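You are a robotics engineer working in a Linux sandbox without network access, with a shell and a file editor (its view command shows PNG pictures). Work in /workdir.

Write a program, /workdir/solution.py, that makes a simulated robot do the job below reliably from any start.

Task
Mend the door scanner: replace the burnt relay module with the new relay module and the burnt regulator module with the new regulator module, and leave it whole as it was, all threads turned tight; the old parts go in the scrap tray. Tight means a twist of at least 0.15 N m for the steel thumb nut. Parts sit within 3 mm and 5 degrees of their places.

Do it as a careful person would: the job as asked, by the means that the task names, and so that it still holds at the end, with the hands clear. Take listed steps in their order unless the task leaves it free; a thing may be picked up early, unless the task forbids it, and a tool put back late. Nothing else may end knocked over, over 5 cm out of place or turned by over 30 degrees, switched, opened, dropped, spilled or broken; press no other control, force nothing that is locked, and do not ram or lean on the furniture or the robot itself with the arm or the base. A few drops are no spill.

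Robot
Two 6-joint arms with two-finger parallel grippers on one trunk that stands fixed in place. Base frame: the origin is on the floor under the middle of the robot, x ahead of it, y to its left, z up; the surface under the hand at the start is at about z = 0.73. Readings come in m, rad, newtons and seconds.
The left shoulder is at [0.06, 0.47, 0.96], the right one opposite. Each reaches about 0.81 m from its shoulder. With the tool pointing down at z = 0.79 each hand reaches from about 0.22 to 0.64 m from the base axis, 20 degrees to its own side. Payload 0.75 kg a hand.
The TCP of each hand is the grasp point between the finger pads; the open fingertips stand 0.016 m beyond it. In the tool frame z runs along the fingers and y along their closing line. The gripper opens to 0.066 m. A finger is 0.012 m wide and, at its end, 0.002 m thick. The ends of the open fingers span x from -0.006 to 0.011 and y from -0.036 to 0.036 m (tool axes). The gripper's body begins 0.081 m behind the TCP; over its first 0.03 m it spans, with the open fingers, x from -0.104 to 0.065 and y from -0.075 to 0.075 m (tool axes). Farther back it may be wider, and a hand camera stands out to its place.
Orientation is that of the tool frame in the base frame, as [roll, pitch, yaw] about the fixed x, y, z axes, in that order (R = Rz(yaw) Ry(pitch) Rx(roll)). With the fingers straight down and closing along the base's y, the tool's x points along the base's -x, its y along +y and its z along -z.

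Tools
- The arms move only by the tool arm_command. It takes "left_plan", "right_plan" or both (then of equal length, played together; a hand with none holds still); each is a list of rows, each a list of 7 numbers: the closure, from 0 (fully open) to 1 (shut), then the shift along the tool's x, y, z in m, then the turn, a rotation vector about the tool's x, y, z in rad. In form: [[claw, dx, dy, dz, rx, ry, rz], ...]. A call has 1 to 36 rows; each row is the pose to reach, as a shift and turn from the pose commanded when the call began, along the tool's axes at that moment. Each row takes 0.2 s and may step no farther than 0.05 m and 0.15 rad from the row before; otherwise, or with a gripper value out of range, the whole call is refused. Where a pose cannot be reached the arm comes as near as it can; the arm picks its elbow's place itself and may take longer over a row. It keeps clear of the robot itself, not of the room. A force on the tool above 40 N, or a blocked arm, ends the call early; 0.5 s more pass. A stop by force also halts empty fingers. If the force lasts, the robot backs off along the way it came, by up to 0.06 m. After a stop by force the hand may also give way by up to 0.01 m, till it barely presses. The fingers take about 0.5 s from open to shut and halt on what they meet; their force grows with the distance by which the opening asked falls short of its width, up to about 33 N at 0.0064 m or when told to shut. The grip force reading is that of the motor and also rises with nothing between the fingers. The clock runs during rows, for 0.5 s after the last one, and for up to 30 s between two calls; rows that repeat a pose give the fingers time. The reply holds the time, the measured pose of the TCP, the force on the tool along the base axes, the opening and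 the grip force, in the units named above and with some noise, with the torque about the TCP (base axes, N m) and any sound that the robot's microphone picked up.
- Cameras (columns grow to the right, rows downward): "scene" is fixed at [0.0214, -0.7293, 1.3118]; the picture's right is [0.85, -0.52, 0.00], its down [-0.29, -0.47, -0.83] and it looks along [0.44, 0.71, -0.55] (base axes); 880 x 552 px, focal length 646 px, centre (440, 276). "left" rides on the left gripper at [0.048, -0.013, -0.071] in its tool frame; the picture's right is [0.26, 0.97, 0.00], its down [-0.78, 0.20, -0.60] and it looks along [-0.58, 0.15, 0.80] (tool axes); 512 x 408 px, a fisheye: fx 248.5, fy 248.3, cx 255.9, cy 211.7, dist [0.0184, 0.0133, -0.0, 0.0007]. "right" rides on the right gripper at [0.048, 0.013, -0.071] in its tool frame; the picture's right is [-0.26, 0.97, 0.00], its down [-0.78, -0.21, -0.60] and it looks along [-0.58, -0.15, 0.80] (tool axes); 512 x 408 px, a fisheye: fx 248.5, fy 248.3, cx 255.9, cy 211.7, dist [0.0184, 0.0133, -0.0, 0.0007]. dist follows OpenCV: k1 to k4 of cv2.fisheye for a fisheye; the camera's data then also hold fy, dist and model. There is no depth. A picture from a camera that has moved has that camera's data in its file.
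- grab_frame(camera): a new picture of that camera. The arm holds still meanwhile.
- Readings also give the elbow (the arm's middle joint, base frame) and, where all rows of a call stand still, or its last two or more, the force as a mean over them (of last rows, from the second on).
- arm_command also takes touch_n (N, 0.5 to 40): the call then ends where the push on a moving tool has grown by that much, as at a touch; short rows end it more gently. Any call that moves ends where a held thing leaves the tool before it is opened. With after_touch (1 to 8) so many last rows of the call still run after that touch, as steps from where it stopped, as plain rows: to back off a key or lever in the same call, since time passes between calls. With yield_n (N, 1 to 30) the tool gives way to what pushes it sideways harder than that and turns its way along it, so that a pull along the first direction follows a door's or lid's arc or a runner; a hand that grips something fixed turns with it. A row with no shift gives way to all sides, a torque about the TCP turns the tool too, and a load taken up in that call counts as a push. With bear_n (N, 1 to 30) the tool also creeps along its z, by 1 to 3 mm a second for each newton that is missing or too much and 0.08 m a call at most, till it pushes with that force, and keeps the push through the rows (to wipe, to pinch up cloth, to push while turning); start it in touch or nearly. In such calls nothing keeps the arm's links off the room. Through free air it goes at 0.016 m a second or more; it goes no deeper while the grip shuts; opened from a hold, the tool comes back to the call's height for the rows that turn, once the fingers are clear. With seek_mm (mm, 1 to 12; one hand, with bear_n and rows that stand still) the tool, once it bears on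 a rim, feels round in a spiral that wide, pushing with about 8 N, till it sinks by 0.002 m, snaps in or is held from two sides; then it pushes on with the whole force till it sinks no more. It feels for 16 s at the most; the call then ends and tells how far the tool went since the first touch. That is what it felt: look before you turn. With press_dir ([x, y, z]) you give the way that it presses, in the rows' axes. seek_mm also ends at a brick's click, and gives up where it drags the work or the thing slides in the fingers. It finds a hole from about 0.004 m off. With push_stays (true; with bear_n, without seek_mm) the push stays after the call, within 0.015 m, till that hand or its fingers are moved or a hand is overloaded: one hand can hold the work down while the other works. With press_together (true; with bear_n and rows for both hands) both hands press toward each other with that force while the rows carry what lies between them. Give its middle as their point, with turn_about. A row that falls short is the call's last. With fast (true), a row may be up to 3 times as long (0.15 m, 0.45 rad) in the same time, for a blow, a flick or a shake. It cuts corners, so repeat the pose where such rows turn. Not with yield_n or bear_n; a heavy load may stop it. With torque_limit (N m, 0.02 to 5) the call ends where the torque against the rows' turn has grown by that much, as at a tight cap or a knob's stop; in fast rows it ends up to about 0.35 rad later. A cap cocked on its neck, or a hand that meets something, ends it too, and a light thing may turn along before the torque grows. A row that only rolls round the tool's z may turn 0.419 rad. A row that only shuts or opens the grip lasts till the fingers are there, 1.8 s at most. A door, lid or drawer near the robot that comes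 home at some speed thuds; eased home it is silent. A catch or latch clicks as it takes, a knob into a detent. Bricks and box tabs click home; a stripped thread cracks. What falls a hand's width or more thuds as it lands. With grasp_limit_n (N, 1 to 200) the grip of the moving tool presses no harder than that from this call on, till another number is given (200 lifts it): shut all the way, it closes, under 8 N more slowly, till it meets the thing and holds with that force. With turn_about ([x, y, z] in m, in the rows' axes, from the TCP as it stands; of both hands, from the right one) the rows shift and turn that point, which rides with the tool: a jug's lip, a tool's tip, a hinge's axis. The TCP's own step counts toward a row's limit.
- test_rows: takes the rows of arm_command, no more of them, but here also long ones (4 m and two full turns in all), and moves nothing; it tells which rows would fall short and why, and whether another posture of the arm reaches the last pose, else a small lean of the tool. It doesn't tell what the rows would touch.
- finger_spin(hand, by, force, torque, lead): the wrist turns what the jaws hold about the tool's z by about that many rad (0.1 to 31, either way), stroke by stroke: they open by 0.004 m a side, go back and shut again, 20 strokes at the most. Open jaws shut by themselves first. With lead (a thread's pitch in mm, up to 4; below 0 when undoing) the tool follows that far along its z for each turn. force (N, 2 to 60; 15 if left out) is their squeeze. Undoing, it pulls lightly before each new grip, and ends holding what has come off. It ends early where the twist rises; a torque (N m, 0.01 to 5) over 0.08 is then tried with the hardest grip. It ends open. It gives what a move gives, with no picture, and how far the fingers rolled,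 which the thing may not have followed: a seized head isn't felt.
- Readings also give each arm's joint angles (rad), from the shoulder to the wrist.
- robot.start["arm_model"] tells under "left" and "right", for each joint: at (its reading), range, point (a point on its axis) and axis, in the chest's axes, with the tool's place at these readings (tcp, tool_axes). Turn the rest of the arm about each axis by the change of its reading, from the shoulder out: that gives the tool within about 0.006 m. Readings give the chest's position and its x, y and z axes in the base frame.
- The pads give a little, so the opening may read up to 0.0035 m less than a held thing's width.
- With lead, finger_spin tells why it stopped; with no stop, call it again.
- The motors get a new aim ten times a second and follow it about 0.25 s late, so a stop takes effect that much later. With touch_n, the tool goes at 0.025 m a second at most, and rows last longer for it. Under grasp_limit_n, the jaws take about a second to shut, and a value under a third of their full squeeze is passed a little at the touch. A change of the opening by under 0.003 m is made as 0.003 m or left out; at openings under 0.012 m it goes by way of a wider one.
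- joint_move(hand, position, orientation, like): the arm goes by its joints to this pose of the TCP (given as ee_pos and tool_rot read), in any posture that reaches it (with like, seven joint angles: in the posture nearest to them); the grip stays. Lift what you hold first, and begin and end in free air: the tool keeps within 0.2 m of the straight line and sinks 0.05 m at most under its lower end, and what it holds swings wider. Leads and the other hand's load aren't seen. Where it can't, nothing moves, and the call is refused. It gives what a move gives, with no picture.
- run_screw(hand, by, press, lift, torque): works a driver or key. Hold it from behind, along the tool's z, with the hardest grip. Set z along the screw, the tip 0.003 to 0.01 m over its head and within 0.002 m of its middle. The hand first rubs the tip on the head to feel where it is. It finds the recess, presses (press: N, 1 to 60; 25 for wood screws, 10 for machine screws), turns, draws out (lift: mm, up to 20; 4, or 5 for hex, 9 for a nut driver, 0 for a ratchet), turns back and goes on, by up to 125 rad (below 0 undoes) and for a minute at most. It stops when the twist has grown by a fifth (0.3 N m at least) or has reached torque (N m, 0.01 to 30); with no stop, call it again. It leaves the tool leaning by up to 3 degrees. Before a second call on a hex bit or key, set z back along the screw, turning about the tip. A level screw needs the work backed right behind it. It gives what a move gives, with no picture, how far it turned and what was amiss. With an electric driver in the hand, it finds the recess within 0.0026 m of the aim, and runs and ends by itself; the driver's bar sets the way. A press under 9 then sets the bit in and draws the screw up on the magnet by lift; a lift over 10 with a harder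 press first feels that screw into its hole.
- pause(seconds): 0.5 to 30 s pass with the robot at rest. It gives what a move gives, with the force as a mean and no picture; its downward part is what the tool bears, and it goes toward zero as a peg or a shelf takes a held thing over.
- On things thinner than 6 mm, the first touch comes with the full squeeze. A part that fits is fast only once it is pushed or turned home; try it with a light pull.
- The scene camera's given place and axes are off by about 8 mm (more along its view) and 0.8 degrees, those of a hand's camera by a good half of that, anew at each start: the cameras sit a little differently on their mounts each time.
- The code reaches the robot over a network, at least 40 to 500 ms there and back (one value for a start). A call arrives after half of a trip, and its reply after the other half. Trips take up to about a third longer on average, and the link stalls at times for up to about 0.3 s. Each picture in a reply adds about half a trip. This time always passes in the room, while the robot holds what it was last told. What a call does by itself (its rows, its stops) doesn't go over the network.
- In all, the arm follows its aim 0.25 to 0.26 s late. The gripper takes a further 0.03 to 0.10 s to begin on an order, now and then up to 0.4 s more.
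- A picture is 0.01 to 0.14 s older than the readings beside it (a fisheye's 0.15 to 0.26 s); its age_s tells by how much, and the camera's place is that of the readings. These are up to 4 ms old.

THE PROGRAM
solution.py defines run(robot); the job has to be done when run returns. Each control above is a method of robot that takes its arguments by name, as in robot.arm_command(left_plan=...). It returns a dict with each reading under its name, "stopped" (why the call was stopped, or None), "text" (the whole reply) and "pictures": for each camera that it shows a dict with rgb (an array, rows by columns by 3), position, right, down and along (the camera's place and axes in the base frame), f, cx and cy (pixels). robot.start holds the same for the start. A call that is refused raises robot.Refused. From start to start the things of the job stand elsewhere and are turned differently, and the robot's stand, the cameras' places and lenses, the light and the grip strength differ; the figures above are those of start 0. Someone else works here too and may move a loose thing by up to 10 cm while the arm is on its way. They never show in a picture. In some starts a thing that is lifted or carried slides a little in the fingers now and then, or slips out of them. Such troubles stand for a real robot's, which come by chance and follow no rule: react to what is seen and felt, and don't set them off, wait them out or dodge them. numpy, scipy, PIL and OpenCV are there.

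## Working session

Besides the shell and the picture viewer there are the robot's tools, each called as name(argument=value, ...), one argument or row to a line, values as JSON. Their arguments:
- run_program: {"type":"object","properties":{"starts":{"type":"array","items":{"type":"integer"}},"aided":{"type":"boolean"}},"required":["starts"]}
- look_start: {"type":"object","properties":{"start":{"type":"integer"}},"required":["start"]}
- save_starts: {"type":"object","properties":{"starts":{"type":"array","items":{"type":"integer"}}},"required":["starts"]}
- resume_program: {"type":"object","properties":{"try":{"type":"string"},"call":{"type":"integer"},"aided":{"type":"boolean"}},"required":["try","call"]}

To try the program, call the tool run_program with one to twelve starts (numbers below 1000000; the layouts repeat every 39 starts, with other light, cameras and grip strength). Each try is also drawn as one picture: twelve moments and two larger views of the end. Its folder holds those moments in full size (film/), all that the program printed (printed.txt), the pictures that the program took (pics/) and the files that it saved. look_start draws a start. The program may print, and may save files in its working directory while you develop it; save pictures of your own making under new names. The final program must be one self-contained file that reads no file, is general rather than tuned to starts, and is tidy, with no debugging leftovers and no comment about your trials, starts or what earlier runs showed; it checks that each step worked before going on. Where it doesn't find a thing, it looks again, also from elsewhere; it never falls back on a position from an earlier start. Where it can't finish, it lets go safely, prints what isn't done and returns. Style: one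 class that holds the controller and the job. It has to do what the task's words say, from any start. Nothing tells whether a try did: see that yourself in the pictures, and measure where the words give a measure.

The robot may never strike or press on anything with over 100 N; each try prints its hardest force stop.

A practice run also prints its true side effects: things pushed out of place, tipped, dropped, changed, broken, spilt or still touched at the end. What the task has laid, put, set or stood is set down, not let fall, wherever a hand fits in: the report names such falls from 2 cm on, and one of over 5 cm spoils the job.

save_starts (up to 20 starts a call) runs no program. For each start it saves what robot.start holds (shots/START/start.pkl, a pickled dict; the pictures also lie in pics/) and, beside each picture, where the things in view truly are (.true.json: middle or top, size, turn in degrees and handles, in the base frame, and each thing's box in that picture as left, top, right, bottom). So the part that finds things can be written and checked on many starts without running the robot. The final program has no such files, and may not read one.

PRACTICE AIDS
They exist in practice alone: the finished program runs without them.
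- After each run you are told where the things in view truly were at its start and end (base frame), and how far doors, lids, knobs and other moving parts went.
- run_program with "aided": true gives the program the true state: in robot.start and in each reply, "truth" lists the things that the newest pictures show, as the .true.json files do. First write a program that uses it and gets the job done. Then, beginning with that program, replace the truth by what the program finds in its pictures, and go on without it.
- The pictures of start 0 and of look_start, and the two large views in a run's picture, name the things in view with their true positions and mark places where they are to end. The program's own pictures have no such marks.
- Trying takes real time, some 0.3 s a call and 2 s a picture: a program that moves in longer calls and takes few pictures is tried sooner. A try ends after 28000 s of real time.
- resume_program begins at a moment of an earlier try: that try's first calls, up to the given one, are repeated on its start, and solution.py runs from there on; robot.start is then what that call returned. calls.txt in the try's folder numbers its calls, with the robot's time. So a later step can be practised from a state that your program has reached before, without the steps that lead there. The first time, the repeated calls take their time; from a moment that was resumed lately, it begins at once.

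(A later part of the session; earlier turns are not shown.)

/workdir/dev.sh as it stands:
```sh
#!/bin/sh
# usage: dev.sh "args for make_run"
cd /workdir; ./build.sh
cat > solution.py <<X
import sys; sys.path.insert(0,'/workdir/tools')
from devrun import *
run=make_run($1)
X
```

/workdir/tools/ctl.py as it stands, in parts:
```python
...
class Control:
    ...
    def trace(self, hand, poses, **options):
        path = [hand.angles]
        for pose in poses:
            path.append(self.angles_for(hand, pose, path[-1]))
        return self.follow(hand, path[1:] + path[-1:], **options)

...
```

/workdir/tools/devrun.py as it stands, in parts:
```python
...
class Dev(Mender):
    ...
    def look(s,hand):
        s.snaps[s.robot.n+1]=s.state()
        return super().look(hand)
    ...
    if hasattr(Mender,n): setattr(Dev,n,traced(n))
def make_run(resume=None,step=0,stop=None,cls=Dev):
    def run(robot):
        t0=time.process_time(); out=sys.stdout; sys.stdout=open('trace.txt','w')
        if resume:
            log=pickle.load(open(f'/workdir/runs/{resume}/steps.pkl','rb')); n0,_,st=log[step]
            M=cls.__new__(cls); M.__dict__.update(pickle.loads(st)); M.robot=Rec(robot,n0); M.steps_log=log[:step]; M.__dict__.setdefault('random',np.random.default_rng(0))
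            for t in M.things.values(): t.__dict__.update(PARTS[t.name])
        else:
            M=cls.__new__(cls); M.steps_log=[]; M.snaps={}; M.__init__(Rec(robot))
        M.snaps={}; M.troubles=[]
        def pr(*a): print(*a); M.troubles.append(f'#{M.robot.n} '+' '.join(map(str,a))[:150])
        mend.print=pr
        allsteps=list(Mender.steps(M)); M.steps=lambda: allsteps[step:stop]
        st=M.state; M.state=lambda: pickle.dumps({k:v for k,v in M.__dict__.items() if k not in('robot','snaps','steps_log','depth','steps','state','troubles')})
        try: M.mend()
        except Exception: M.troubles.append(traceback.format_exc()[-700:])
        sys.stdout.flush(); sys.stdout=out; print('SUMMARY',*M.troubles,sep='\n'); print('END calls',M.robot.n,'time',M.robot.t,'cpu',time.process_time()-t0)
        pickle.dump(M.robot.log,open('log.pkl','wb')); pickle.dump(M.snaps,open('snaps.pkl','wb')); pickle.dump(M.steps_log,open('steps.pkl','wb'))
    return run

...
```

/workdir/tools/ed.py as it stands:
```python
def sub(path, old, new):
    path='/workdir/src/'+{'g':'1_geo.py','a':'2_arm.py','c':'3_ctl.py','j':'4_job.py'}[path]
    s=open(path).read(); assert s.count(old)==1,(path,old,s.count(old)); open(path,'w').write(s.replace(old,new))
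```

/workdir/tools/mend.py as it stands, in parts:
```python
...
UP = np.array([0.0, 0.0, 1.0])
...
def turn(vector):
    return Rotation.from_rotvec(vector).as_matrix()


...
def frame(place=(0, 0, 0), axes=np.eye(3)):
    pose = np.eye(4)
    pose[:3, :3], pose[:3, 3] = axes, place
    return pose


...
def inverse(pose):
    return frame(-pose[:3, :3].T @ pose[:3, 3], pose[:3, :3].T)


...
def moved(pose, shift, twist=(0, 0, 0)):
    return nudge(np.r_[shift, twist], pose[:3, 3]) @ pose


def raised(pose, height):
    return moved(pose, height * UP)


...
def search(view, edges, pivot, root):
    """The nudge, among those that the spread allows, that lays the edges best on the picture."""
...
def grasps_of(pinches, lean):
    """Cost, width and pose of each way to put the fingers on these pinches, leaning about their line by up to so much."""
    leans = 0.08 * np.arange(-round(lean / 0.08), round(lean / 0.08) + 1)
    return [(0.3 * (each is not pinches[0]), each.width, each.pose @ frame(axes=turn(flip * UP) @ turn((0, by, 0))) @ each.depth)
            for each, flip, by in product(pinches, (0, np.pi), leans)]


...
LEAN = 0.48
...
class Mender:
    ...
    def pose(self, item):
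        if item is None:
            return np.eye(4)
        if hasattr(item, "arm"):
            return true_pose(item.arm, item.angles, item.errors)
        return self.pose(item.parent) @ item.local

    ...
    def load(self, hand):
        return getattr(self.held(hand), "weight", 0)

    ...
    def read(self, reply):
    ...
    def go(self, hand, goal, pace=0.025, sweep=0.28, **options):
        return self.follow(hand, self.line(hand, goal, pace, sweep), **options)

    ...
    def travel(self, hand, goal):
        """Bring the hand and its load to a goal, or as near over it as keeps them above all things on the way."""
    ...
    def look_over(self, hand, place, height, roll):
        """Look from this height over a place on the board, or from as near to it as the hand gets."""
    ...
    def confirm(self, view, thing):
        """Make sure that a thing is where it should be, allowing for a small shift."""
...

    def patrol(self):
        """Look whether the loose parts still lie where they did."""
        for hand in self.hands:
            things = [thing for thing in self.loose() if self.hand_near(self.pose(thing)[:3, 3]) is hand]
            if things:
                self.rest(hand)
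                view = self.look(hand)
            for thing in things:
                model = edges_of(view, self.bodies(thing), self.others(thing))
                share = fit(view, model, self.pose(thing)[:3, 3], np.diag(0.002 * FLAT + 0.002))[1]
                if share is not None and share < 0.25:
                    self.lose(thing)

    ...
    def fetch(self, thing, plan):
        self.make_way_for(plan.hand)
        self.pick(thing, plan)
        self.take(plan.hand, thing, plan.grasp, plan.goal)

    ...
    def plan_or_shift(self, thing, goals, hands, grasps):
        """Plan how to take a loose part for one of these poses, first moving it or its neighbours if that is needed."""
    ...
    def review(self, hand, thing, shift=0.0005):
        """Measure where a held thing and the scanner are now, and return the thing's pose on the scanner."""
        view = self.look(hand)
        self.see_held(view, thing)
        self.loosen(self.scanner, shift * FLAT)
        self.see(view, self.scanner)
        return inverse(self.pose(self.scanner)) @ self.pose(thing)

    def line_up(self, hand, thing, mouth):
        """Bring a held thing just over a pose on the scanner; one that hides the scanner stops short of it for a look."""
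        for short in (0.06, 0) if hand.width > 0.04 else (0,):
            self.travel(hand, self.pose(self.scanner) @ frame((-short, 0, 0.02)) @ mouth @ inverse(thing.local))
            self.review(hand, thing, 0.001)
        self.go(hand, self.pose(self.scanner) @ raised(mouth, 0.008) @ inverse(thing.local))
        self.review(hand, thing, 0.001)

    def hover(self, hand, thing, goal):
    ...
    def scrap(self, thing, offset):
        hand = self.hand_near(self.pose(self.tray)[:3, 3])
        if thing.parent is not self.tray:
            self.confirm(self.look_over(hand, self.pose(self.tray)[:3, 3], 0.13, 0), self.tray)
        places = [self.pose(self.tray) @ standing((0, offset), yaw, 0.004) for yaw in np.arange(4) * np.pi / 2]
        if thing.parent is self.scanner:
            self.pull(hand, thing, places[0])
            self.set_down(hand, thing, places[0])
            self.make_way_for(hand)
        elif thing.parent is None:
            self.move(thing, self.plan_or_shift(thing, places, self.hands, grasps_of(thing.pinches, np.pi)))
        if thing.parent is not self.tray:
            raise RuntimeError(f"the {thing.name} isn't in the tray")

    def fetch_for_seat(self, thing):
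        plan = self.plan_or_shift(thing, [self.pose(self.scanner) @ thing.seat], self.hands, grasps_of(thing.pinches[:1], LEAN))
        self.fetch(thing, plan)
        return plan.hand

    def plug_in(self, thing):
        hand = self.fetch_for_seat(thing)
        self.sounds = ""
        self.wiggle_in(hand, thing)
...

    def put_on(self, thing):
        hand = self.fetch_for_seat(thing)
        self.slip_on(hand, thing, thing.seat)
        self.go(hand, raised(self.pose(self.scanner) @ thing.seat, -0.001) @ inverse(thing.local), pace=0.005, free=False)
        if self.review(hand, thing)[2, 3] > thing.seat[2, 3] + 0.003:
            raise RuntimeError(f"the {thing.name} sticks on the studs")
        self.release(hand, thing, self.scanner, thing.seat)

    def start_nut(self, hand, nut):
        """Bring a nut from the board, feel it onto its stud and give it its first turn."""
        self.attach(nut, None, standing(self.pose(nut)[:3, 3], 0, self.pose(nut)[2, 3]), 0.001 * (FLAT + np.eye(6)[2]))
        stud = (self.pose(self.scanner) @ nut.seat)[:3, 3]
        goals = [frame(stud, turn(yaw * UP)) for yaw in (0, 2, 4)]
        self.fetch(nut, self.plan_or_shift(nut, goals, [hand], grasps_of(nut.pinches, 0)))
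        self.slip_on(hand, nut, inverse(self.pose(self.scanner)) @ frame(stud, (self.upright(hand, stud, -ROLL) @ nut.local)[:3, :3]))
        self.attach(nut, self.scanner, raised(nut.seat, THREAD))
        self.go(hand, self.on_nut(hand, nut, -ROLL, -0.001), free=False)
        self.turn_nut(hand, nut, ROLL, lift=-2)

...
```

```bash
cd /workdir && cut -c1-190 runs/040_start42/trace.txt | grep -v "trial\|TEST" | head -150
```

```text
#645 ===== STEP 15 put_on ['cover'] t=1264
#652 plan cover 1 goals 0.3s right w58 o66 grasp[ 0.  0. 39.] at(491.9,-110.1,39.0|-89.9,t180) goal(367.5,1.8,6.0|2.8,t0) hand(367.5,1.8,45.0|95.4,t180)
#652 pick cover  
#655   see r cover: ok 1.0 d[-0.3 -0.1  0. ][-0.  0.  0.] (491.7,-110.1,0.0|-0.2,t0) err[ 0.7 -1.1 -0. ] dyaw -0.2 tilt 0
#657   see r cover: ok 0.99 d[ 0.1 -0.1  0.1][-0. -0. -0.] (491.8,-110.1,0.0|-0.2,t0) err[ 0.8 -1.1 -0. ] dyaw -0.2 tilt 0
#658   settle r 1 calls miss[-0.8 -0.8  0.5][ 0.1 -0.2 -0. ]
#661   settle r 3 calls miss[-0.4 -0.4  0.3][ 0.2 -0.2 -0. ]
#662   grip r 0 () -> 57.2
#662 slip_on right cover (0.0,0.0,-735.0|0.0,t0) 
#663   INJECT drop cover at (490.9,-111.1,77.6|-0.5,t1) row 5 of 11
Trouble: the cover was DROPPED
#665 free_hands 
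#665   lose cover 
#666   grip r 18 () -> 18.0
#673 look_over right [346. -22. 851.] 0.17 0 
#676 guesses cover 3.9s 0.78(411.3,-84.3,61.8|-31.1,t114) 0.72(409.4,-84.5,53.3|-33.3,t105) 0.62(388.6,-61.3,68.4|179.5,t171) 0.39(368.2,-121.6,61.3|-34.6,t98)
#676 inspect cover (411.3,-84.3,61.8|-31.1,t114)
#676   look_over right [393. -68. 792.] 0.196 -0.206 
#678   look_over right [393. -68. 792.] 0.196 2.194 
#680   guesses cover 5.1s 0.71(375.1,-53.2,39.3|-50.1,t65) 0.71(375.0,-53.2,39.5|-50.2,t65) 0.68(412.0,-84.8,62.1|-31.3,t116) 0.59(413.1,-85.9,67.1|-25.7,t112)
#680   guesses cover 5.4s 0.69(410.8,-84.5,63.3|-30.6,t115) 0.56(407.4,-84.6,86.2|-70.6,t101) 0.55(398.9,-94.7,40.9|-49.9,t106) 0.44(374.4,-60.2,51.4|-48.3,t51)
#680 inspected cover True (374.3,-53.0,39.8|-50.3,t65) None err[0.9 0.2 1.4] dyaw -6.3 tilt 64
#680 put_aside cover 
#691   plan cover 50 goals 0.4s left w54 o66 grasp[-16.9  -0.9  27. ] at(388.8,-62.6,66.6|19.0,t154) goal(484.3,119.0,13.4|0.0,t28) hand(481.7,118.2,45.2|94.8,t117)
#691   pick cover  
#694     see l cover: ok 0.96 d[-0.3 -0.7 -0.8][ 0.1  0.  -0.1] (374.2,-53.8,39.5|-50.4,t65) err[ 0.7 -0.6  1. ] dyaw -6.4 tilt 64
#696     see l cover: ok 0.91 d[ 0.1 -0.  -0.4][ 0. -0.  0.] (374.3,-53.8,39.4|-50.4,t65) err[ 0.8 -0.6  0.9] dyaw -6.4 tilt 64
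#699     settle l 3 calls miss[-0.7 -0.3  1. ][0.1 0.1 0. ]
#701     settle l 2 calls miss[ 0.2 -0.   0.3][ 0.4 -0.  -0.2]
#702     grip l 0 () -> 53.0
#702   set_down left cover (484.3,119.0,13.4|0.0,t28) 
#706     see l cover: NO 0.07 d[ 0.1  0.1 -0.1][ 0.2 -0.   0.2] (485.0,117.3,109.4|-0.3,t28) err[ 1.5 -0.4  0.3] dyaw -1.3 tilt 28
#706     see l cover: NO 0.08 d[ 0.1 -0.1 -0.1][ 0.2 -0.   0.3] (485.0,117.3,109.4|-0.3,t28) err[ 1.5 -0.4  0.3] dyaw -1.3 tilt 28
#707     settle l 1 calls miss[-0.5  0.8  1.6][ 0.  -0.1 -0.1]
#708     release left cover None (484.6,118.8,13.8|0.3,t28) 
#710       grip l 71 () -> 66.0
#714     lose cover 
#714     look_over left [497. 119. 779.] 0.17 0 
#717     guesses cover 3.9s 0.87(478.9,120.4,-0.4|1.1,t1) 0.87(478.6,120.4,-0.3|1.1,t1) 0.62(479.5,120.2,54.0|-34.2,t180) 0.29(394.6,53.0,60.9|-4.0,t5)
#717     inspect cover (478.9,120.4,-0.4|1.1,t1)
#717       look_over left [479. 120. 768.] 0.132 -1.35 
#719       look_over left [479. 120. 768.] 0.132 1.05 
#721       guesses cover 5.7s 0.87(479.5,120.1,-0.4|1.0,t0) 0.87(479.4,120.1,-0.3|1.0,t0) 0.87(479.3,120.1,-0.3|1.0,t0) 0.60(479.6,120.2,53.8|-67.3,t180)
#721       guesses cover 6.3s 0.86(478.5,119.8,-0.4|1.0,t1) 0.86(479.3,119.8,-0.5|1.0,t0) 0.86(478.9,119.8,-0.5|1.0,t1) 0.86(479.2,119.9,-0.4|1.0,t0)
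#721     inspected cover True (479.4,120.0,-0.4|1.0,t0) None err[ 1.5  1.  -0.4] dyaw 0.0 tilt 0
#725 plan cover 1 goals 0.1s left w58 o66 grasp[ 0.  0. 39.] at(479.5,119.9,38.6|81.0,t180) goal(367.5,1.9,6.0|2.7,t0) hand(367.5,1.9,45.0|-86.4,t180)
#725 pick cover  
#728   see l cover: ok 0.94 d[-0.3 -0.1  0.2][-0.1  0.1 -0. ] (479.1,119.9,-0.4|1.0,t0) err[ 1.3  0.9 -0.4] dyaw -0.0 tilt 0
#730   see l cover: ok 0.96 d[-0.2 -0.1  0. ][-0.  0. -0.] (479.0,119.9,-0.4|1.0,t0) err[ 1.2  0.9 -0.4] dyaw -0.0 tilt 0
#733   settle l 3 calls miss[-0.4  0.5 -0.6][-0.1  0.2 -0.2]
#738   settle l 5 calls miss[-0.4  0.6 -0.3][0.2 0.3 0.1]
#739   grip l 0 () -> 57.2
#739 slip_on left cover (0.0,0.0,-735.0|0.0,t0) 
#742   see l cover: ok 0.95 d[-0.1  0.8 -0.1][ 0.2  0.  -0. ] (306.2,0.0,81.8|2.9,t0) err[ 1.3  0.9 -0.2] dyaw -0.1 tilt 0
#742   see l scanner: NO None d[0. 0. 0.][0. 0. 0.] (367.5,1.9,0.0|2.7,t0) err[11.5  0.9  0.5] dyaw 5.7 tilt 0
#744   see l cover: ok 0.88 d[-0. -0. -0.][-0. -0.  0.] (368.2,2.5,84.1|2.9,t0) err[1.3 0.5 0.1] dyaw -0.1 tilt 0
#744   see l scanner: NO None d[0. 0. 0.][0. 0. 0.] (367.5,1.9,0.0|2.7,t0) err[11.5  0.9  0.5] dyaw 5.7 tilt 0
#746   see l cover: ok 0.88 d[-0.1 -0.3  0.3][-0.6  0.2 -0.1] (368.3,-3.3,45.7|2.0,t2) err[ 1.2  0.5 -0.4] dyaw -0.0 tilt 1
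#746   see l scanner: NO None d[0. 0. 0.][0. 0. 0.] (367.5,1.9,0.0|2.7,t0) err[11.5  0.9  0.5] dyaw 5.7 tilt 0
Trouble: something is in the way of the left hand
#754 free_hands 
#754   set_down left cover (479.0,119.9,-0.4|1.0,t0) 
#757     see l cover: NO 0.08 d[-0.   0.7  0.2][-0.8 -0.   0. ] (483.4,127.4,74.2|2.3,t1) err[ 1.7  1.2 -9.8] dyaw 1.3 tilt 7
#757     see l cover: ok 0.75 d[-0.6 -3.6  9.2][-6.1  1.9 -1.7] (482.8,123.8,83.3|0.6,t6) err[ 2.1  0.4 -0.8] dyaw -0.4 tilt 7
#759     settle l 2 calls miss[-1.1  1.   0.8][-0.1  0.3  0.4]
#760     release left cover None (480.5,119.4,-0.4|0.6,t0) 
#762       grip l 76 () -> 66.0
#764     see l cover: ok 0.95 d[-0.9 -0.5  0.1][-0.1  0.1 -0.1] (479.9,119.0,-0.4|0.5,t0) err[ 1.9  0.  -0.4] dyaw -0.5 tilt 0
#765   grip l 66 () -> 66.0
#774 plan cover 1 goals 0.0s left w58 o66 grasp[ 0.  0. 39.] at(479.9,119.0,38.6|-90.0,t180) goal(367.6,1.9,6.0|2.7,t0) hand(367.6,1.9,45.0|93.6,t180)
#774 pick cover  
#777   see l cover: ok 0.92 d[-0.   0.4  0. ][ 0.1 -0.   0. ] (479.9,119.2,-0.4|0.5,t0) err[ 1.9  0.2 -0.4] dyaw -0.5 tilt 0
#779   see l cover: ok 0.93 d[-0.3 -0.  -0.1][ 0.1 -0.  -0. ] (479.6,119.1,-0.4|0.5,t0) err[ 1.6  0.1 -0.4] dyaw -0.5 tilt 0
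#785   settle l 6 calls miss[0.9 0.3 0.7][-0.3 -0.  -0.1]
#788   settle l 3 calls miss[-0.2 -0.5 -0.5][-0.4 -0.1  0. ]
#789   grip l 0 () -> 57.2
#789 slip_on left cover (0.0,0.0,-735.0|0.0,t0) 
#792   see l cover: ok 0.81 d[ 0.2 -0.5 -0.4][-0.2 -0.2  0.1] (307.2,-1.7,81.9|2.9,t0) err[ 1.2  0.4 -0.1] dyaw -0.1 tilt 0
#792   see l scanner: NO 0.29 d[ 1.5 -0.2  0. ][ 0.  -0.  -0.3] (367.6,1.9,0.0|2.7,t0) err[11.6  0.9  0.5] dyaw 4.7 tilt 0
#794   see l cover: ok 0.93 d[-0. -0. -0.][-0.  0.  0.] (368.5,2.9,82.6|2.7,t0) err[ 1.5  0.9 -0.4] dyaw -0.3 tilt 0
#794   see l scanner: NO None d[0. 0. 0.][0. 0. 0.] (367.6,1.9,0.0|2.7,t0) err[11.6  0.9  0.5] dyaw 4.7 tilt 0
#796   see l cover: ok 0.39 d[ 0.2 -1.1 -1.2][-2.1 -0.1 -0. ] (360.1,-2.8,25.2|0.9,t2) err[ 1.2  2.1 -1.8] dyaw 0.9 tilt 6
#796   see l scanner: NO 0.17 d[-0.3 -0.  -0. ][-0.   0.   0.1] (367.6,1.9,0.0|2.7,t0) err[11.6  0.9  0.5] dyaw 4.7 tilt 0
#804   settle l 8 calls miss[-0.5  0.  -1. ][-0.2  0.  -0.2]
#806   see l cover: ok 0.74 d[ 0.1 -1.9  1.7][-2.2 -0.1 -0.2] (368.5,0.1,21.7|2.8,t2) err[ 1.5  0.9 -0.3] dyaw -0.2 tilt 2
#806   see l scanner: NO None d[0. 0. 0.][0. 0. 0.] (367.6,1.9,0.0|2.7,t0) err[5.6 2.9 0.5] dyaw 0.7 tilt 0
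#813   settle l 7 calls miss[-1.   1.3  0.5][0.4 0.2 0. ]
#815   see l cover: ok 0.89 d[-0.  -0.   0.4][ 0.1  0.1 -0.2] (368.9,0.5,20.2|2.4,t0) err[1.9 0.7 0.2] dyaw 0.4 tilt 1
#815   see l scanner: NO None d[0. 0. 0.][0. 0. 0.] (367.6,1.9,0.0|2.7,t0) err[5.6 2.9 0.5] dyaw 0.7 tilt 0
#822   settle l 7 calls miss[-0.6 -1.2  1.3][-0.2 -0.1 -0.1]
#824   see l cover: ok 0.93 d[-0.1 -0.4 -0. ][-0.5  0.1 -0.2] (369.0,1.2,20.2|2.7,t0) err[2.  0.3 0.2] dyaw -0.3 tilt 1
#824   see l scanner: NO None d[0. 0. 0.][0. 0. 0.] (367.6,1.9,0.0|2.7,t0) err[4.6 2.9 0.5] dyaw -0.3 tilt 0
#831   settle l 7 calls miss[-0.1 -0.4  0.5][ 0.1  0.  -0.1]
#833   see l cover: ok 0.96 d[-0.1 -0.2 -0.1][-0.3  0.1 -0.1] (368.8,3.0,20.1|2.7,t0) err[2.  1.1 0.1] dyaw -0.3 tilt 1
#833   see l scanner: NO None d[0. 0. 0.][0. 0. 0.] (367.6,1.9,0.0|2.7,t0) err[4.6 2.9 0.5] dyaw -0.3 tilt 0
#841   settle l 8 calls miss[-1.5 -1.   1.2][ 0.1 -0.1 -0.2]
#843   see l cover: ok 0.96 d[-0.1 -0.1 -0. ][-0.1  0.1 -0.1] (368.9,1.2,20.0|2.5,t0) err[ 1.   0.3 -0. ] dyaw -0.5 tilt 1
#843   see l scanner: NO None d[0. 0. 0.][0. 0. 0.] (367.6,1.9,0.0|2.7,t0) err[4.6 2.9 0.5] dyaw -0.3 tilt 0
#846   settle l 3 calls miss[ 0.3 -0.2 -0. ][-0.2 -0.1  0.2]
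#848   see l cover: ok 0.97 d[-0.1 -0.2 -0. ][-0.3  0.1 -0.1] (369.0,0.5,19.9|2.4,t0) err[ 1.1  0.5 -0.1] dyaw -0.6 tilt 1
#848   see l scanner: NO None d[0. 0. 0.][0. 0. 0.] (367.6,1.9,0.0|2.7,t0) err[4.6 2.9 0.5] dyaw -0.3 tilt 0
#856   settle l 8 calls miss[-0.7 -1.1  0.5][-0.  -0.  -0.2]
#858   see l cover: ok 0.96 d[-0.1  0.  -0. ][ 0.   0.1 -0. ] (368.3,3.5,20.2|2.8,t0) err[1.3 0.5 0.2] dyaw -0.2 tilt 1
#858   see l scanner: NO None d[0. 0. 0.][0. 0. 0.] (367.6,1.9,0.0|2.7,t0) err[4.6 2.9 0.5] dyaw -0.3 tilt 0
#866   settle l 8 calls miss[-1.4 -0.3  0.1][ 0.4  0.2 -0.2]
#868   see l cover: ok 0.97 d[-0.1  0.  -0. ][ 0.   0.1 -0. ] (368.4,0.5,20.2|2.9,t0) err[1.4 0.5 0.2] dyaw -0.1 tilt 0
#868   see l scanner: NO None d[0. 0. 0.][0. 0. 0.] (367.6,1.9,0.0|2.7,t0) err[4.6 2.9 0.5] dyaw -0.3 tilt 0
#875   settle l 7 calls miss[1.  0.1 1.3][-0.1 -0.1  0.2]
#877   see l cover: ok 0.97 d[-0.  -0.1 -0. ][-0.2  0.  -0. ] (369.1,1.7,20.0|2.4,t0) err[1.1 0.8 0. ] dyaw -0.6 tilt 0
#877   see l scanner: NO None d[0. 0. 0.][0. 0. 0.] (367.6,1.9,0.0|2.7,t0) err[4.6 2.9 0.5] dyaw -0.3 tilt 0
#885   settle l 8 calls miss[-0.9 -0.8  1. ][-0.1  0.1 -0.3]
#887   see l cover: ok 0.97 d[-0. -0. -0.][-0.  0.  0.] (368.2,2.3,20.0|2.9,t0) err[1.2 0.3 0. ] dyaw -0.1 tilt 0
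#887   see l scanner: NO None d[0. 0. 0.][0. 0. 0.] (367.6,1.9,0.0|2.7,t0) err[4.6 2.9 0.5] dyaw -0.3 tilt 0
#895   settle l 8 calls miss[ 0.4 -0.2 -0.5][-0.2 -0.2  0. ]
#897   see l cover: ok 0.96 d[-0.  -0.1 -0. ][-0.1  0.  -0. ] (369.0,-0.6,19.9|2.5,t0) err[ 1.1  0.4 -0.1] dyaw -0.5 tilt 0
#897   see l scanner: NO None d[0. 0. 0.][0. 0. 0.] (367.6,1.9,0.0|2.7,t0) err[4.6 2.9 0.5] dyaw -0.3 tilt 0
#899   settle l 2 calls miss[ 0.3  0.3 -0.3][ 0.1  0.  -0.1]
#901   see l cover: ok 0.96 d[-0.   0.1  0. ][0.1 0.  0. ] (368.5,3.2,19.8|2.8,t0) err[ 1.6  0.3 -0.2] dyaw -0.2 tilt 0
#901   see l scanner: NO None d[0. 0. 0.][0. 0. 0.] (367.6,1.9,0.0|2.7,t0) err[4.6 2.9 0.5] dyaw -0.3 tilt 0
Trouble: the cover doesn't go on
#901 free_hands 
#901   set_down left cover (479.6,119.1,-0.4|0.5,t0) 
#904     see l cover: ok 0.76 d[-0.   0.1 -0. ][0.1 0.  0. ] (487.3,126.8,82.6|1.7,t0) err[ 2.   0.7 -0.4] dyaw -0.3 tilt 0
#909     settle l 5 calls miss[ 0.7  1.2 -0.3][ 0.2 -0.1  0.1]
#910     release left cover None (478.3,118.6,-0.4|0.5,t0) 
#912       grip l 75 () -> 66.0
#914     see l cover: ok 0.96 d[-0.2  0.2  0.1][ 0.1 -0.  -0.1] (478.1,118.7,-0.4|0.3,t0) err[ 2.1  0.7 -0.4] dyaw -0.7 tilt 0
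#915   grip l 66 () -> 66.0
#924 plan cover 1 goals 0.0s left w58 o66 grasp[ 0.  0. 39.] at(478.1,118.7,38.6|0.0,t180) goal(367.6,1.9,6.0|2.7,t0) hand(367.6,1.9,45.0|180.0,t180)
#924 pick cover  
#927   see l cover: ok 0.92 d[-0.1  0.1  0.2][ 0.1 -0.  -0. ] (478.0,118.7,-0.4|0.3,t0) err[ 2.   0.7 -0.4] dyaw -0.7 tilt 0
#929   see l cover: ok 0.93 d[ 0.2  0.1 -0. ][ 0.1 -0.   0. ] (478.1,118.7,-0.4|0.3,t0) err[ 2.1  0.7 -0.4] dyaw -0.7 tilt 0
#930   settle l 1 calls miss[ 0.7  0.6 -0.9][-0.1 -0.1  0.2]
#933   settle l 3 calls miss[ 0.3 -0.1  0.6][-0.1 -0.2 -0.1]
#934   grip l 0 () -> 57.2
#934 slip_on left cover (0.0,0.0,-735.0|0.0,t0) 
#937   see l cover: ok 0.83 d[0.1 0.3 0.6][ 0.  -0.2 -0.1] (308.1,-1.2,83.9|2.5,t0) err[ 1.   0.8 -0.1] dyaw -0.5 tilt 0
#937   see l scanner: ok 0.68 d[-3.3 -2.8 -0. ][-0.   0.  -0.4] (364.4,-0.8,0.0|2.4,t0) err[1.4 0.2 0.5] dyaw -0.6 tilt 0
#939   see l cover: ok 0.91 d[-0. -0.  0.][-0.  0.  0.] (364.1,-0.9,82.5|2.7,t0) err[1.3 1.  0.5] dyaw -0.3 tilt 0
#939   see l scanner: NO None d[0. 0. 0.][0. 0. 0.] (364.4,-0.8,0.0|2.4,t0) err[1.4 0.2 0.5] dyaw -0.6 tilt 0
#941   see l cover: ok 0.96 d[ 0. -0.  0.][-0. -0.  0.] (364.6,-1.2,29.4|2.3,t0) err[ 0.7  0.7 -0.6] dyaw -0.7 tilt 0
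#941   see l scanner: NO None d[0. 0. 0.][0. 0. 0.] (364.4,-0.8,0.0|2.4,t0) err[1.4 0.2 0.5] dyaw -0.6 tilt 0
#942   settle l 1 calls miss[ 0.1  0.1 -0.9][-0.1 -0.1  0.1]
#944   see l cover: ok 0.97 d[ 0.  0. -0.][ 0. -0. -0.] (363.9,1.0,13.4|2.4,t1) err[1.1 0.7 0.4] dyaw -0.6 tilt 1
#944   see l scanner: NO 0.32 d[ 0.2 -0.  -0. ][-0.   0.  -0.1] (364.4,-0.8,0.0|2.4,t0) err[1.4 0.2 0.5] dyaw -0.6 tilt 0
#946 see l cover: ok 0.98 d[-0.  0.  0.][ 0. -0.  0.] (364.3,-1.1,5.8|2.6,t0) err[ 1.2  0.9 -0.2] dyaw -0.4 tilt 0
#946 see l scanner: ok 0.77 d[-0.   0.6  0.1][0. 0. 0.] (364.4,-0.3,0.0|2.4,t0) err[1.4 0.7 0.5] dyaw -0.6 tilt 0
#946 release left cover scanner (0.0,0.0,-735.0|0.0,t0) 
#948   grip l 75 () -> 66.0
#949 ===== STEP 16 f [] t=1726
```

```bash
cd /workdir && cat > /tmp/t.py <<'X'
import glob,re,collections
S=collections.defaultdict(list)
for d in sorted(glob.glob('runs/03[578]*/trace.txt')):
    L=open(d).read().split('\n'); cur=None
    for l in L:
        m=re.search(r'(slip_on|wiggle_in) (left|right) ([a-z ]+?) *(\(|$)',l)
        if m: cur=m[3].replace('left ','').replace('right ',''); got=[]; S[cur].append(got); continue
        if 'settle' in l: cur=None
        m=re.search(r'see . scanner: (ok|NO) (\S+)',l)
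        if m and cur: got.append(m[2])
for k,v in S.items():
    print(k,len(v),' | '.join(' '.join(g) for g in v))
X
./py /tmp/t.py; grep -h "isn't where" runs/0[23]*/trace.txt | sort | uniq -c
```

```text
new relay 27 0.59 0.65 | 0.54 0.47 | 0.7 0.67 | 0.74 0.66 | 0.7 0.58 | 0.71 0.7 | 0.76 0.76 | 0.72 0.73 | 0.71 0.67 | 0.75 0.72 | 0.72 0.78 | 0.75 0.77 | 0.78 0.76 | 0.81 0.75 | 0.75 0.78 | 0.67 0.72 | 0.62 0.61 | 0.54 0.6 |  | 0.8 0.8 | 0.78 0.71 | 0.81 0.71 | 0.7 0.63 | 0.75 0.75 | 0.7 0.7 | 0.72 0.68 | 0.75 0.72
new regulator 25 0.82 0.78 | 0.73 0.69 | 0.75 0.76 | 0.67 0.65 | 0.84 0.87 | 0.81 0.79 | 0.81 0.83 | 0.7 0.78 | 0.83 0.87 | 0.83 0.84 | 0.85 0.87 | 0.81 0.73 | 0.77 0.7 | 0.8 0.79 | 0.77 0.76 | 0.79 0.81 | 0.75 0.79 | 0.74 0.69 | 0.66 0.68 | 0.83 0.89 | 0.81 0.84 |  | 0.85 0.88 | 0.67 0.7 | 0.87 0.88
clamp 28 0.57 0.55 | 0.81 0.79 | 0.73 0.73 | 0.54 0.55 | 0.64 0.63 | 0.57 0.52 | 0.51 0.67 | 0.88 0.85 | 0.61 0.61 | 0.89 0.86 | 0.79 0.77 | 0.78 0.75 | 0.49 0.39 | 0.77 0.8 | 0.81 0.83 | 0.9 0.92 | 0.77 0.75 | 0.61 0.59 | 0.85 0.86 |  | 0.83 0.82 |  | 0.85 0.87 | 0.77 0.75 | 0.77 0.77 | 0.74 0.8 |  | 0.81 0.88
coil board 27 None None | 1.0 1.0 | 1.0 1.0 |  | 1.0 1.0 | None 1.0 | None 1.0 | 1.0 1.0 | 1.0 1.0 | 1.0 1.0 | 0.83 0.91 | 0.89 0.8 | 1.0 1.0 | 1.0 1.0 | 1.0 1.0 | 1.0 1.0 | 1.0 1.0 | 0.81 1.0 | 0.98 0.99 | 1.0 1.0 | 1.0 0.99 |  | 0.95 0.96 |  | 1.0 1.0 | 1.0 1.0 | 1.0 1.0
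cover 24 None None None | 0.79 None None | 0.68 None None | 0.84 None None | 0.84 None None | 0.8 None None |  | 0.57 None None | None None None | None None None | None None None | 0.82 None None | None None None | None None None | None None None | None None None | 0.93 None None |  | None None None | 0.9 None 1.0 | 0.97 None None |  | 0.99 None None | 
nut 46 0.88 0.86 | 0.72 0.75 | 0.91 0.88 | 0.75 0.77 | 0.92 0.92 | 0.83 0.84 | 0.87 0.84 | 0.85 0.84 |  | 0.91 0.9 | 0.78 0.77 | 0.91 0.91 | 0.84 0.84 | 0.91 0.9 | 0.83 0.83 | 0.86 0.86 |  | 0.78 0.79 | 0.95 0.93 | 0.86 0.87 | 0.94 0.95 | 0.78 0.79 | 0.91 0.91 | 0.82 0.81 | 0.87 0.87 | 0.72 0.71 | 0.92 0.93 | 0.83 0.82 | 0.92 0.92 | 0.75 0.81 | 0.88 0.87 | 0.78 0.8 | 0.9 0.88 | 0.84 0.85 |  | 0.91 0.89 | 0.77 0.76 |  | 0.93 0.92 | 0.82 0.84 |  | 0.89 0.9 |  | 0.82 0.82 | 0.92 0.9 | 0.76 0.72
      1 Trouble: the burnt relay isn't where it was
      5 Trouble: the clamp isn't where it was
      3 Trouble: the coil board isn't where it was
      5 Trouble: the cover isn't where it was
      5 Trouble: the left nut isn't where it was
      6 Trouble: the new regulator isn't where it was
      8 Trouble: the new relay isn't where it was
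      2 Trouble: the right nut isn't where it was
      1 Trouble: the scanner isn't where it was
```

```bash
cd /workdir && cat > /tmp/e.py <<'X'
from ed import sub
sub('j','''        """Bring a held thing just over a pose on the scanner; one that hides the scanner stops short of it for a look."""
        for short in (0.06, 0) if hand.width > 0.04 else (0,):
            self.travel(hand, self.pose(self.scanner) @ frame((-short, 0, 0.02)) @ mouth @ inverse(thing.local))
            self.review(hand, thing, 0.001)
        self.go(hand, self.pose(self.scanner) @ raised(mouth, 0.008) @ inverse(thing.local))
        self.review(hand, thing, 0.001)
''','''        """Bring a held thing just over a pose on the scanner."""
        for approach, height in ((self.travel, 0.02), (self.go, 0.008)):
            approach(hand, self.pose(self.scanner) @ raised(mouth, height) @ inverse(thing.local))
            self.review(hand, thing, 0.001)
''')
sub('j','''    def fetch_for_seat(self, thing):
        plan = self.plan_or_shift(thing, [self.pose(self.scanner) @ thing.seat], self.hands, grasps_of(thing.pinches[:1], LEAN))
        self.fetch(thing, plan)
        return plan.hand

    def plug_in(self, thing):
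        hand = self.fetch_for_seat(thing)
''','''    def fetch_for_seat(self, thing, hands, grasps, yaws=(0,)):
        """Take up a part with a hand that can seat it, after a look at the scanner, which the part may then hide."""
        seat = self.pose(self.scanner) @ thing.seat
        plan = self.plan_or_shift(thing, [moved(seat, np.zeros(3), yaw * UP) for yaw in yaws], hands, grasps)
        self.check_on(plan.hand, self.scanner)
        self.fetch(thing, plan)
        return plan.hand

    def plug_in(self, thing):
        hand = self.fetch_for_seat(thing, self.hands, grasps_of(thing.pinches[:1], LEAN))
''')
sub('j','''    def put_on(self, thing):
        hand = self.fetch_for_seat(thing)
''','''    def put_on(self, thing):
        hand = self.fetch_for_seat(thing, self.hands, grasps_of(thing.pinches[:1], LEAN))
''')
sub('j','''        stud = (self.pose(self.scanner) @ nut.seat)[:3, 3]
        goals = [frame(stud, turn(yaw * UP)) for yaw in (0, 2, 4)]
        self.fetch(nut, self.plan_or_shift(nut, goals, [hand], grasps_of(nut.pinches, 0)))
''','''        self.fetch_for_seat(nut, [hand], grasps_of(nut.pinches, 0), yaws=(0, 2, 4))
        stud = (self.pose(self.scanner) @ nut.seat)[:3, 3]
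''')
sub('j','''            self.confirm(self.look_over(hand, self.pose(self.tray)[:3, 3], 0.13, 0), self.tray)
''','''            self.check_on(hand, self.tray)
''')
sub('j','''    def patrol(self):''','''    def check_on(self, hand, thing):
        self.confirm(self.look_over(hand, self.pose(thing)[:3, 3], 0.13, 0), thing)

    def patrol(self):''')
s=open('tools/devrun.py').read()
s=s.replace("def make_run(resume=None,step=0,stop=None,cls=Dev):","def make_run(resume=None,step=0,stop=None,cls=Dev,snap=None):")
s=s.replace("n0,_,st=log[step]\n","n0,_,st=log[step]\n            if snap: n0,st=snap-1,pickle.load(open(f'/workdir/runs/{resume}/snaps.pkl','rb'))[snap]\n")
open('tools/devrun.py','w').write(s)
X
./py /tmp/e.py; ./dev.sh "resume='038_start42', step=15, stop=16, snap=676"
```

```text
(no output)
```

resume_program(
  try="038_start42",
  call=675,
  aided=true,
)

```text
start 42: the program ran to its end; ended at 1685 s after 205 calls; force stops 0; side effects: door plate was pushed out of place; picture: runs/041_start42/film.png
truly, at the start (base frame, m): scanner cover middle [0.419, -0.015, 0.774], turned -90.0 degrees; new relay module middle [0.419, 0.154, 0.753], turned 164.0 degrees; new regulator module middle [0.27, 0.307, 0.753], turned -100.0 degrees; steel thumb nut middle [0.418, 0.051, 0.808], turned -90.0 degrees; steel thumb nut middle [0.419, -0.081, 0.808], turned -90.0 degrees; door scrap top [0.329, -0.315, 0.745], turned -90.0 degrees; scanner back plate middle [0.419, -0.015, 0.776], turned -90.0 degrees; grey project board middle [0.406, -0.015, 0.735], turned -90.0 degrees; scrap tray middle [0.329, -0.315, 0.755], turned -90.0 degrees; leaflet middle [0.676, -0.015, 0.863], turned -90.0 degrees
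truly, at the end (base frame, m): module clamp middle [0.366, 0.002, 0.766], turned -87.0 degrees; coil board middle [0.366, 0.001, 0.787], turned -87.0 degrees; scanner cover middle [0.366, 0.001, 0.774], turned -87.0 degrees; new relay module middle [0.365, 0.029, 0.763], turned -87.0 degrees; steel thumb nut middle [0.335, 0.17, 0.748], turned 166.0 degrees; steel thumb nut middle [0.373, -0.17, 0.748], turned 146.0 degrees; burnt relay module middle [0.33, -0.281, 0.757], turned -91.0 degrees; burnt regulator module middle [0.331, -0.345, 0.757], turned -179.0 degrees; door scrap top [0.33, -0.315, 0.745], turned -90.0 degrees; scrap tray middle [0.33, -0.315, 0.755], turned -90.0 degrees; scanner back plate middle [0.367, 0.001, 0.776], turned -87.0 degrees; grey project board middle [0.406, -0.015, 0.735], turned -90.0 degrees
SUMMARY
#880 The scanner is mended.
END calls 880 time 1684.6 cpu 96.57795315999999
```

```bash
cd /workdir && cut -c1-190 runs/041_start42/trace.txt | grep -v "trial\|TEST\|settle" | head -90
```

```text
#675 ===== STEP 15 put_on ['cover'] t=1310
#679 look_over right [347. -22. 852.] 0.17 0 
#682 guesses cover 3.9s 0.67(459.2,-94.9,54.6|38.4,t179) 0.31(352.8,-21.8,75.4|3.0,t1) 0.29(360.2,-38.7,57.0|1.6,t15) 0.26(516.7,-100.0,29.3|-1.7,t87)
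#682 inspect cover (459.2,-94.9,54.6|38.4,t179)
#682   look_over right [459. -95. 769.] 0.143 -0.926 
#684   look_over right [459. -95. 769.] 0.143 1.474 
#686   guesses cover 7.0s 0.74(459.1,-95.1,54.7|80.4,t180) 0.33(535.0,-123.9,34.8|0.6,t109) 0.32(383.5,-15.0,-2.3|1.8,t5) 0.28(572.7,-116.5,30.7|-0.2,t60)
#686   guesses cover 5.6s 0.68(458.2,-95.9,54.7|105.5,t180) 0.44(254.6,-195.2,86.5|-3.0,t120) 0.42(244.5,-267.4,79.3|0.1,t99) 0.31(364.4,-267.5,83.1|55.3,t174)
#686 inspected cover True (458.7,-95.4,54.6|151.3,t180) None err[ 0.7 -0.5  0.6] dyaw -176.7 tilt 180
#686 put_aside cover 
#698   plan cover 50 goals 0.7s right w58 o66 grasp[ 0.   1.2 15.1] at(459.3,-94.4,39.6|58.2,t174) goal(480.7,-161.0,51.6|0.0,t119) hand(493.8,-159.8,44.3|-99.9,t119)
#698   pick cover  
#701     see r cover: ok 1.0 d[-0.2 -0.6  0.1][ 0.  -0.1  0. ] (458.5,-96.0,54.7|-112.6,t180) err[ 0.5 -1.   0.7] dyaw -80.6 tilt 180
#703     see r cover: ok 0.93 d[-0.3 -0.  -0.2][0.1 0.  0. ] (458.3,-96.0,54.6|-66.3,t180) err[ 0.3 -1.   0.6] dyaw -34.3 tilt 180
#706     grip r 0 () -> 57.2
#706   set_down right cover (480.7,-161.0,51.6|0.0,t119) 
#710     see r cover: NO 0.06 d[ 0.1 -0.  -0. ][0.  0.  0.2] (480.4,-160.7,94.6|0.6,t119) err[-1.  -0.7  0.4] dyaw 0.6 tilt 119
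#710     see r cover: NO 0.06 d[ 0.1  0.1 -0. ][-0.   0.   0.2] (480.4,-160.7,94.6|0.6,t119) err[-1.  -0.7  0.4] dyaw 0.6 tilt 119
#713     release right cover None (479.2,-161.9,51.9|-0.4,t120) 
#715       grip r 75 () -> 66.0
#718     lose cover 
#718     look_over right [ 503. -162.  780.] 0.17 0 
#720     guesses cover 4.0s 0.88(457.4,-162.5,30.0|-0.0,t91) 0.64(452.2,-158.5,45.0|-17.7,t108) 0.47(455.2,-103.1,33.9|-0.0,t95) 0.45(486.3,-162.8,54.9|2.0,t167)
#720     inspect cover (457.4,-162.5,30.0|-0.0,t91)
#720       look_over right [ 484. -162.  770.] 0.137 -2.083 
#722       look_over right [ 484. -162.  770.] 0.137 0.317 
#724       guesses cover 5.2s 0.75(458.0,-161.7,29.2|0.4,t89) 0.53(453.5,-158.8,53.3|-29.5,t112) 0.49(485.8,-161.9,57.8|3.1,t176) 0.46(468.0,-157.5,37.5|0.3,t75)
#724       guesses cover 5.5s 0.75(457.5,-162.0,29.8|-0.1,t90) 0.59(482.5,-161.8,58.8|169.4,t180) 0.41(454.5,-106.5,35.6|-7.8,t92) 0.37(471.5,-159.8,24.2|-7.8,t59)
#724     inspected cover True (457.8,-161.9,29.5|0.2,t90) None err[ 0.8 -0.8  0.7] dyaw 0.2 tilt 90
#724 put_aside cover 
#732   plan cover 50 goals 0.3s right w54 o66 grasp[-13.9   1.5  27. ] at(484.7,-160.2,43.6|96.8,t174) goal(491.8,-161.0,13.4|0.0,t28) hand(491.9,-159.5,43.8|-100.3,t117)
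#732   pick cover  
#735     see r cover: ok 1.0 d[-0.1  0.4 -0.5][ 0.1  0.2 -0. ] (457.7,-161.6,29.3|0.3,t90) err[ 0.7 -0.5  0.4] dyaw 0.3 tilt 90
#737     see r cover: ok 1.0 d[-0.2  0.  -0.6][-0.   0.2  0. ] (457.5,-161.5,29.1|0.2,t90) err[ 0.5 -0.4  0.1] dyaw 0.2 tilt 90
#745     grip r 0 () -> 52.0
#745   set_down right cover (491.8,-161.0,13.4|0.0,t28) 
#749     see r cover: NO 0.05 d[-0.8 -0.   0.2][-0.  -0.1 -0.2] (490.5,-162.0,50.8|-0.2,t28) err[0.1 1.  0.7] dyaw -0.2 tilt 28
#749     see r cover: NO 0.12 d[-1.3  2.   0.5][ 1.  -0.   1.1] (490.5,-162.0,50.8|-0.2,t28) err[0.1 1.  0.7] dyaw -0.2 tilt 28
#751     release right cover None (490.8,-160.4,14.5|0.2,t28) 
#753       grip r 70 () -> 66.0
#756     lose cover 
#756     look_over right [ 503. -160.  779.] 0.17 0 
#759     guesses cover 4.3s 0.88(453.8,-167.2,30.0|-0.7,t91) 0.44(452.8,-104.8,33.1|-0.7,t95) 0.44(482.7,-167.7,54.5|0.8,t166) 0.32(483.5,-111.4,47.5|0.8,t173)
#759     inspect cover (453.8,-167.2,30.0|-0.7,t91)
#759       look_over right [ 481. -167.  770.] 0.136 -1.668 
#761       look_over right [ 481. -167.  770.] 0.136 0.732 
#763       guesses cover 5.6s 0.83(454.5,-166.3,29.7|-0.7,t90) 0.59(483.3,-166.6,58.8|35.0,t180) 0.51(464.3,-165.4,34.2|-2.8,t72) 0.43(452.8,-120.8,30.0|-0.9,t94)
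#763       guesses cover 5.4s 0.79(453.9,-166.8,29.6|-1.3,t90) 0.66(478.8,-167.2,58.6|-78.6,t180) 0.38(452.8,-124.0,32.6|-10.6,t91) 0.36(475.3,-168.5,21.7|-0.2,t48)
#763     inspected cover True (454.1,-166.6,29.7|-0.7,t90) None err[ 0.1 -0.9  0.7] dyaw -0.7 tilt 90
#763 put_aside cover 
#771   plan cover 50 goals 0.3s right w54 o66 grasp[-13.9   1.5  27. ] at(481.1,-165.4,43.6|90.0,t174) goal(491.8,-161.0,13.4|0.0,t28) hand(491.9,-159.5,43.8|-100.3,t117)
#771   pick cover  
#774     see r cover: ok 1.0 d[-0.2  0.4 -0.4][0.  0.2 0. ] (453.9,-166.3,29.5|-0.7,t90) err[-0.1 -0.6  0.5] dyaw -0.7 tilt 90
#776     see r cover: ok 1.0 d[ 0.   0.3 -0.3][ 0.   0.1 -0. ] (453.9,-166.1,29.4|-0.7,t90) err[-0.1 -0.3  0.3] dyaw -0.7 tilt 90
#779     grip r 0 () -> 52.0
#779   set_down right cover (491.8,-161.0,13.4|0.0,t28) 
#783     see r cover: NO 0.04 d[-0.9  0.1  0.1][ 0.2 -0.1 -0.5] (492.4,-161.1,53.3|-0.2,t28) err[0.9 0.7 0.2] dyaw -0.2 tilt 27
#783     see r cover: NO 0.09 d[-2.8  0.2  1.4][ 0.5 -0.   0.4] (492.4,-161.1,53.3|-0.2,t28) err[0.9 0.7 0.2] dyaw -0.2 tilt 27
#785     release right cover None (491.5,-160.7,13.1|0.2,t28) 
#787       grip r 70 () -> 66.0
#790     lose cover 
#790     look_over right [ 504. -160.  778.] 0.17 0 
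#793     guesses cover 3.9s 0.88(452.8,-164.7,30.0|-0.1,t91) 0.58(481.6,-170.1,43.9|-90.9,t180) 0.46(451.7,-106.5,31.7|-0.5,t94) 0.32(481.6,-113.3,46.3|-2.4,t176)
#793     inspect cover (452.8,-164.7,30.0|-0.1,t91)
#793       look_over right [ 480. -165.  770.] 0.136 -0.795 
#795       look_over right [ 480. -165.  770.] 0.136 1.605 
#797       guesses cover 5.4s 0.84(453.1,-164.2,29.7|0.1,t91) 0.56(481.5,-154.5,46.3|12.6,t180) 0.45(466.0,-163.0,27.2|-1.8,t63) 0.42(451.5,-119.9,32.1|0.0,t94)
#797       guesses cover 5.3s 0.88(452.6,-164.1,29.6|-0.7,t91) 0.58(481.6,-173.6,46.1|86.6,t179) 0.49(450.7,-112.3,33.7|-0.5,t95) 0.48(467.2,-167.0,26.5|1.4,t60)
#797     inspected cover True (452.8,-164.2,29.8|-0.2,t91) None err[-0.2 -1.2  0.5] dyaw -0.2 tilt 90
#797 put_aside cover 
#806   plan cover 50 goals 0.3s right w54 o66 grasp[-13.9   1.5  27. ] at(480.0,-162.7,43.4|77.1,t174) goal(491.8,-161.0,13.4|0.0,t28) hand(491.9,-159.5,43.8|-100.3,t117)
#806   pick cover  
#809     see r cover: ok 1.0 d[ 0.2  0.4 -0.5][ 0.1 -0.3  0. ] (453.0,-163.8,29.5|-0.1,t90) err[ 0.  -0.8  0.3] dyaw -0.1 tilt 90
#811     see r cover: ok 1.0 d[-0.2  0.3 -0.4][ 0.  -0.2  0. ] (452.8,-163.6,29.3|-0.1,t90) err[-0.2 -0.6  0.2] dyaw -0.1 tilt 90
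#820     grip r 0 () -> 52.2
#820   set_down right cover (491.8,-161.0,13.4|0.0,t28) 
#824     see r cover: NO 0.06 d[-0.1  0.   0. ][-0.   0.  -0.3] (489.9,-161.1,53.1|-0.0,t28) err[-1.6  1.7  1. ] dyaw -0.0 tilt 28
#824     see r cover: NO 0.07 d[-0.2  1.   0.1][ 0.1  0.  -0.1] (489.9,-161.1,53.1|-0.0,t28) err[-1.6  1.7  1. ] dyaw -0.0 tilt 28
#826     release right cover None (491.4,-160.9,14.4|0.3,t28) 
#828       grip r 70 () -> 66.0
#831     lose cover 
#831     look_over right [ 504. -161.  779.] 0.17 0 
#834     guesses cover 4.2s 0.82(485.9,-163.5,-0.0|-0.9,t1) 0.82(486.2,-163.5,-0.1|-0.9,t0) 0.64(486.3,-163.2,54.1|161.6,t180) 0.31(359.6,5.5,21.6|2.2,t1)
#834     inspect cover (485.9,-163.5,-0.0|-0.9,t1)
#834       look_over right [ 486. -163.  768.] 0.132 -0.275 
#836       look_over right [ 486. -163.  768.] 0.132 2.125 
#838       guesses cover 6.0s 0.84(486.6,-162.8,-0.1|-0.9,t0) 0.84(486.5,-162.8,-0.1|-0.9,t0) 0.83(486.3,-162.8,-0.0|-0.9,t1) 0.62(484.7,-161.1,3.4|-0.3,t2)
#838       guesses cover 5.9s 0.80(485.3,-163.1,-0.0|-1.0,t1) 0.80(485.7,-163.1,-0.0|-1.0,t0) 0.80(486.0,-163.1,-0.0|-0.9,t0) 0.42(485.7,-142.3,29.0|2.0,t30)
#838     inspected cover True (486.2,-162.9,-0.1|-0.9,t0) None err[ 0.3 -0.9 -0.1] dyaw 0.1 tilt 0
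#842 plan cover 1 goals 0.1s right w58 o66 grasp[ 0.  0. 39.] at(486.4,-162.8,38.9|-31.3,t180) goal(367.4,1.8,6.0|2.7,t0) hand(367.4,1.8,45.0|91.8,t180)
```

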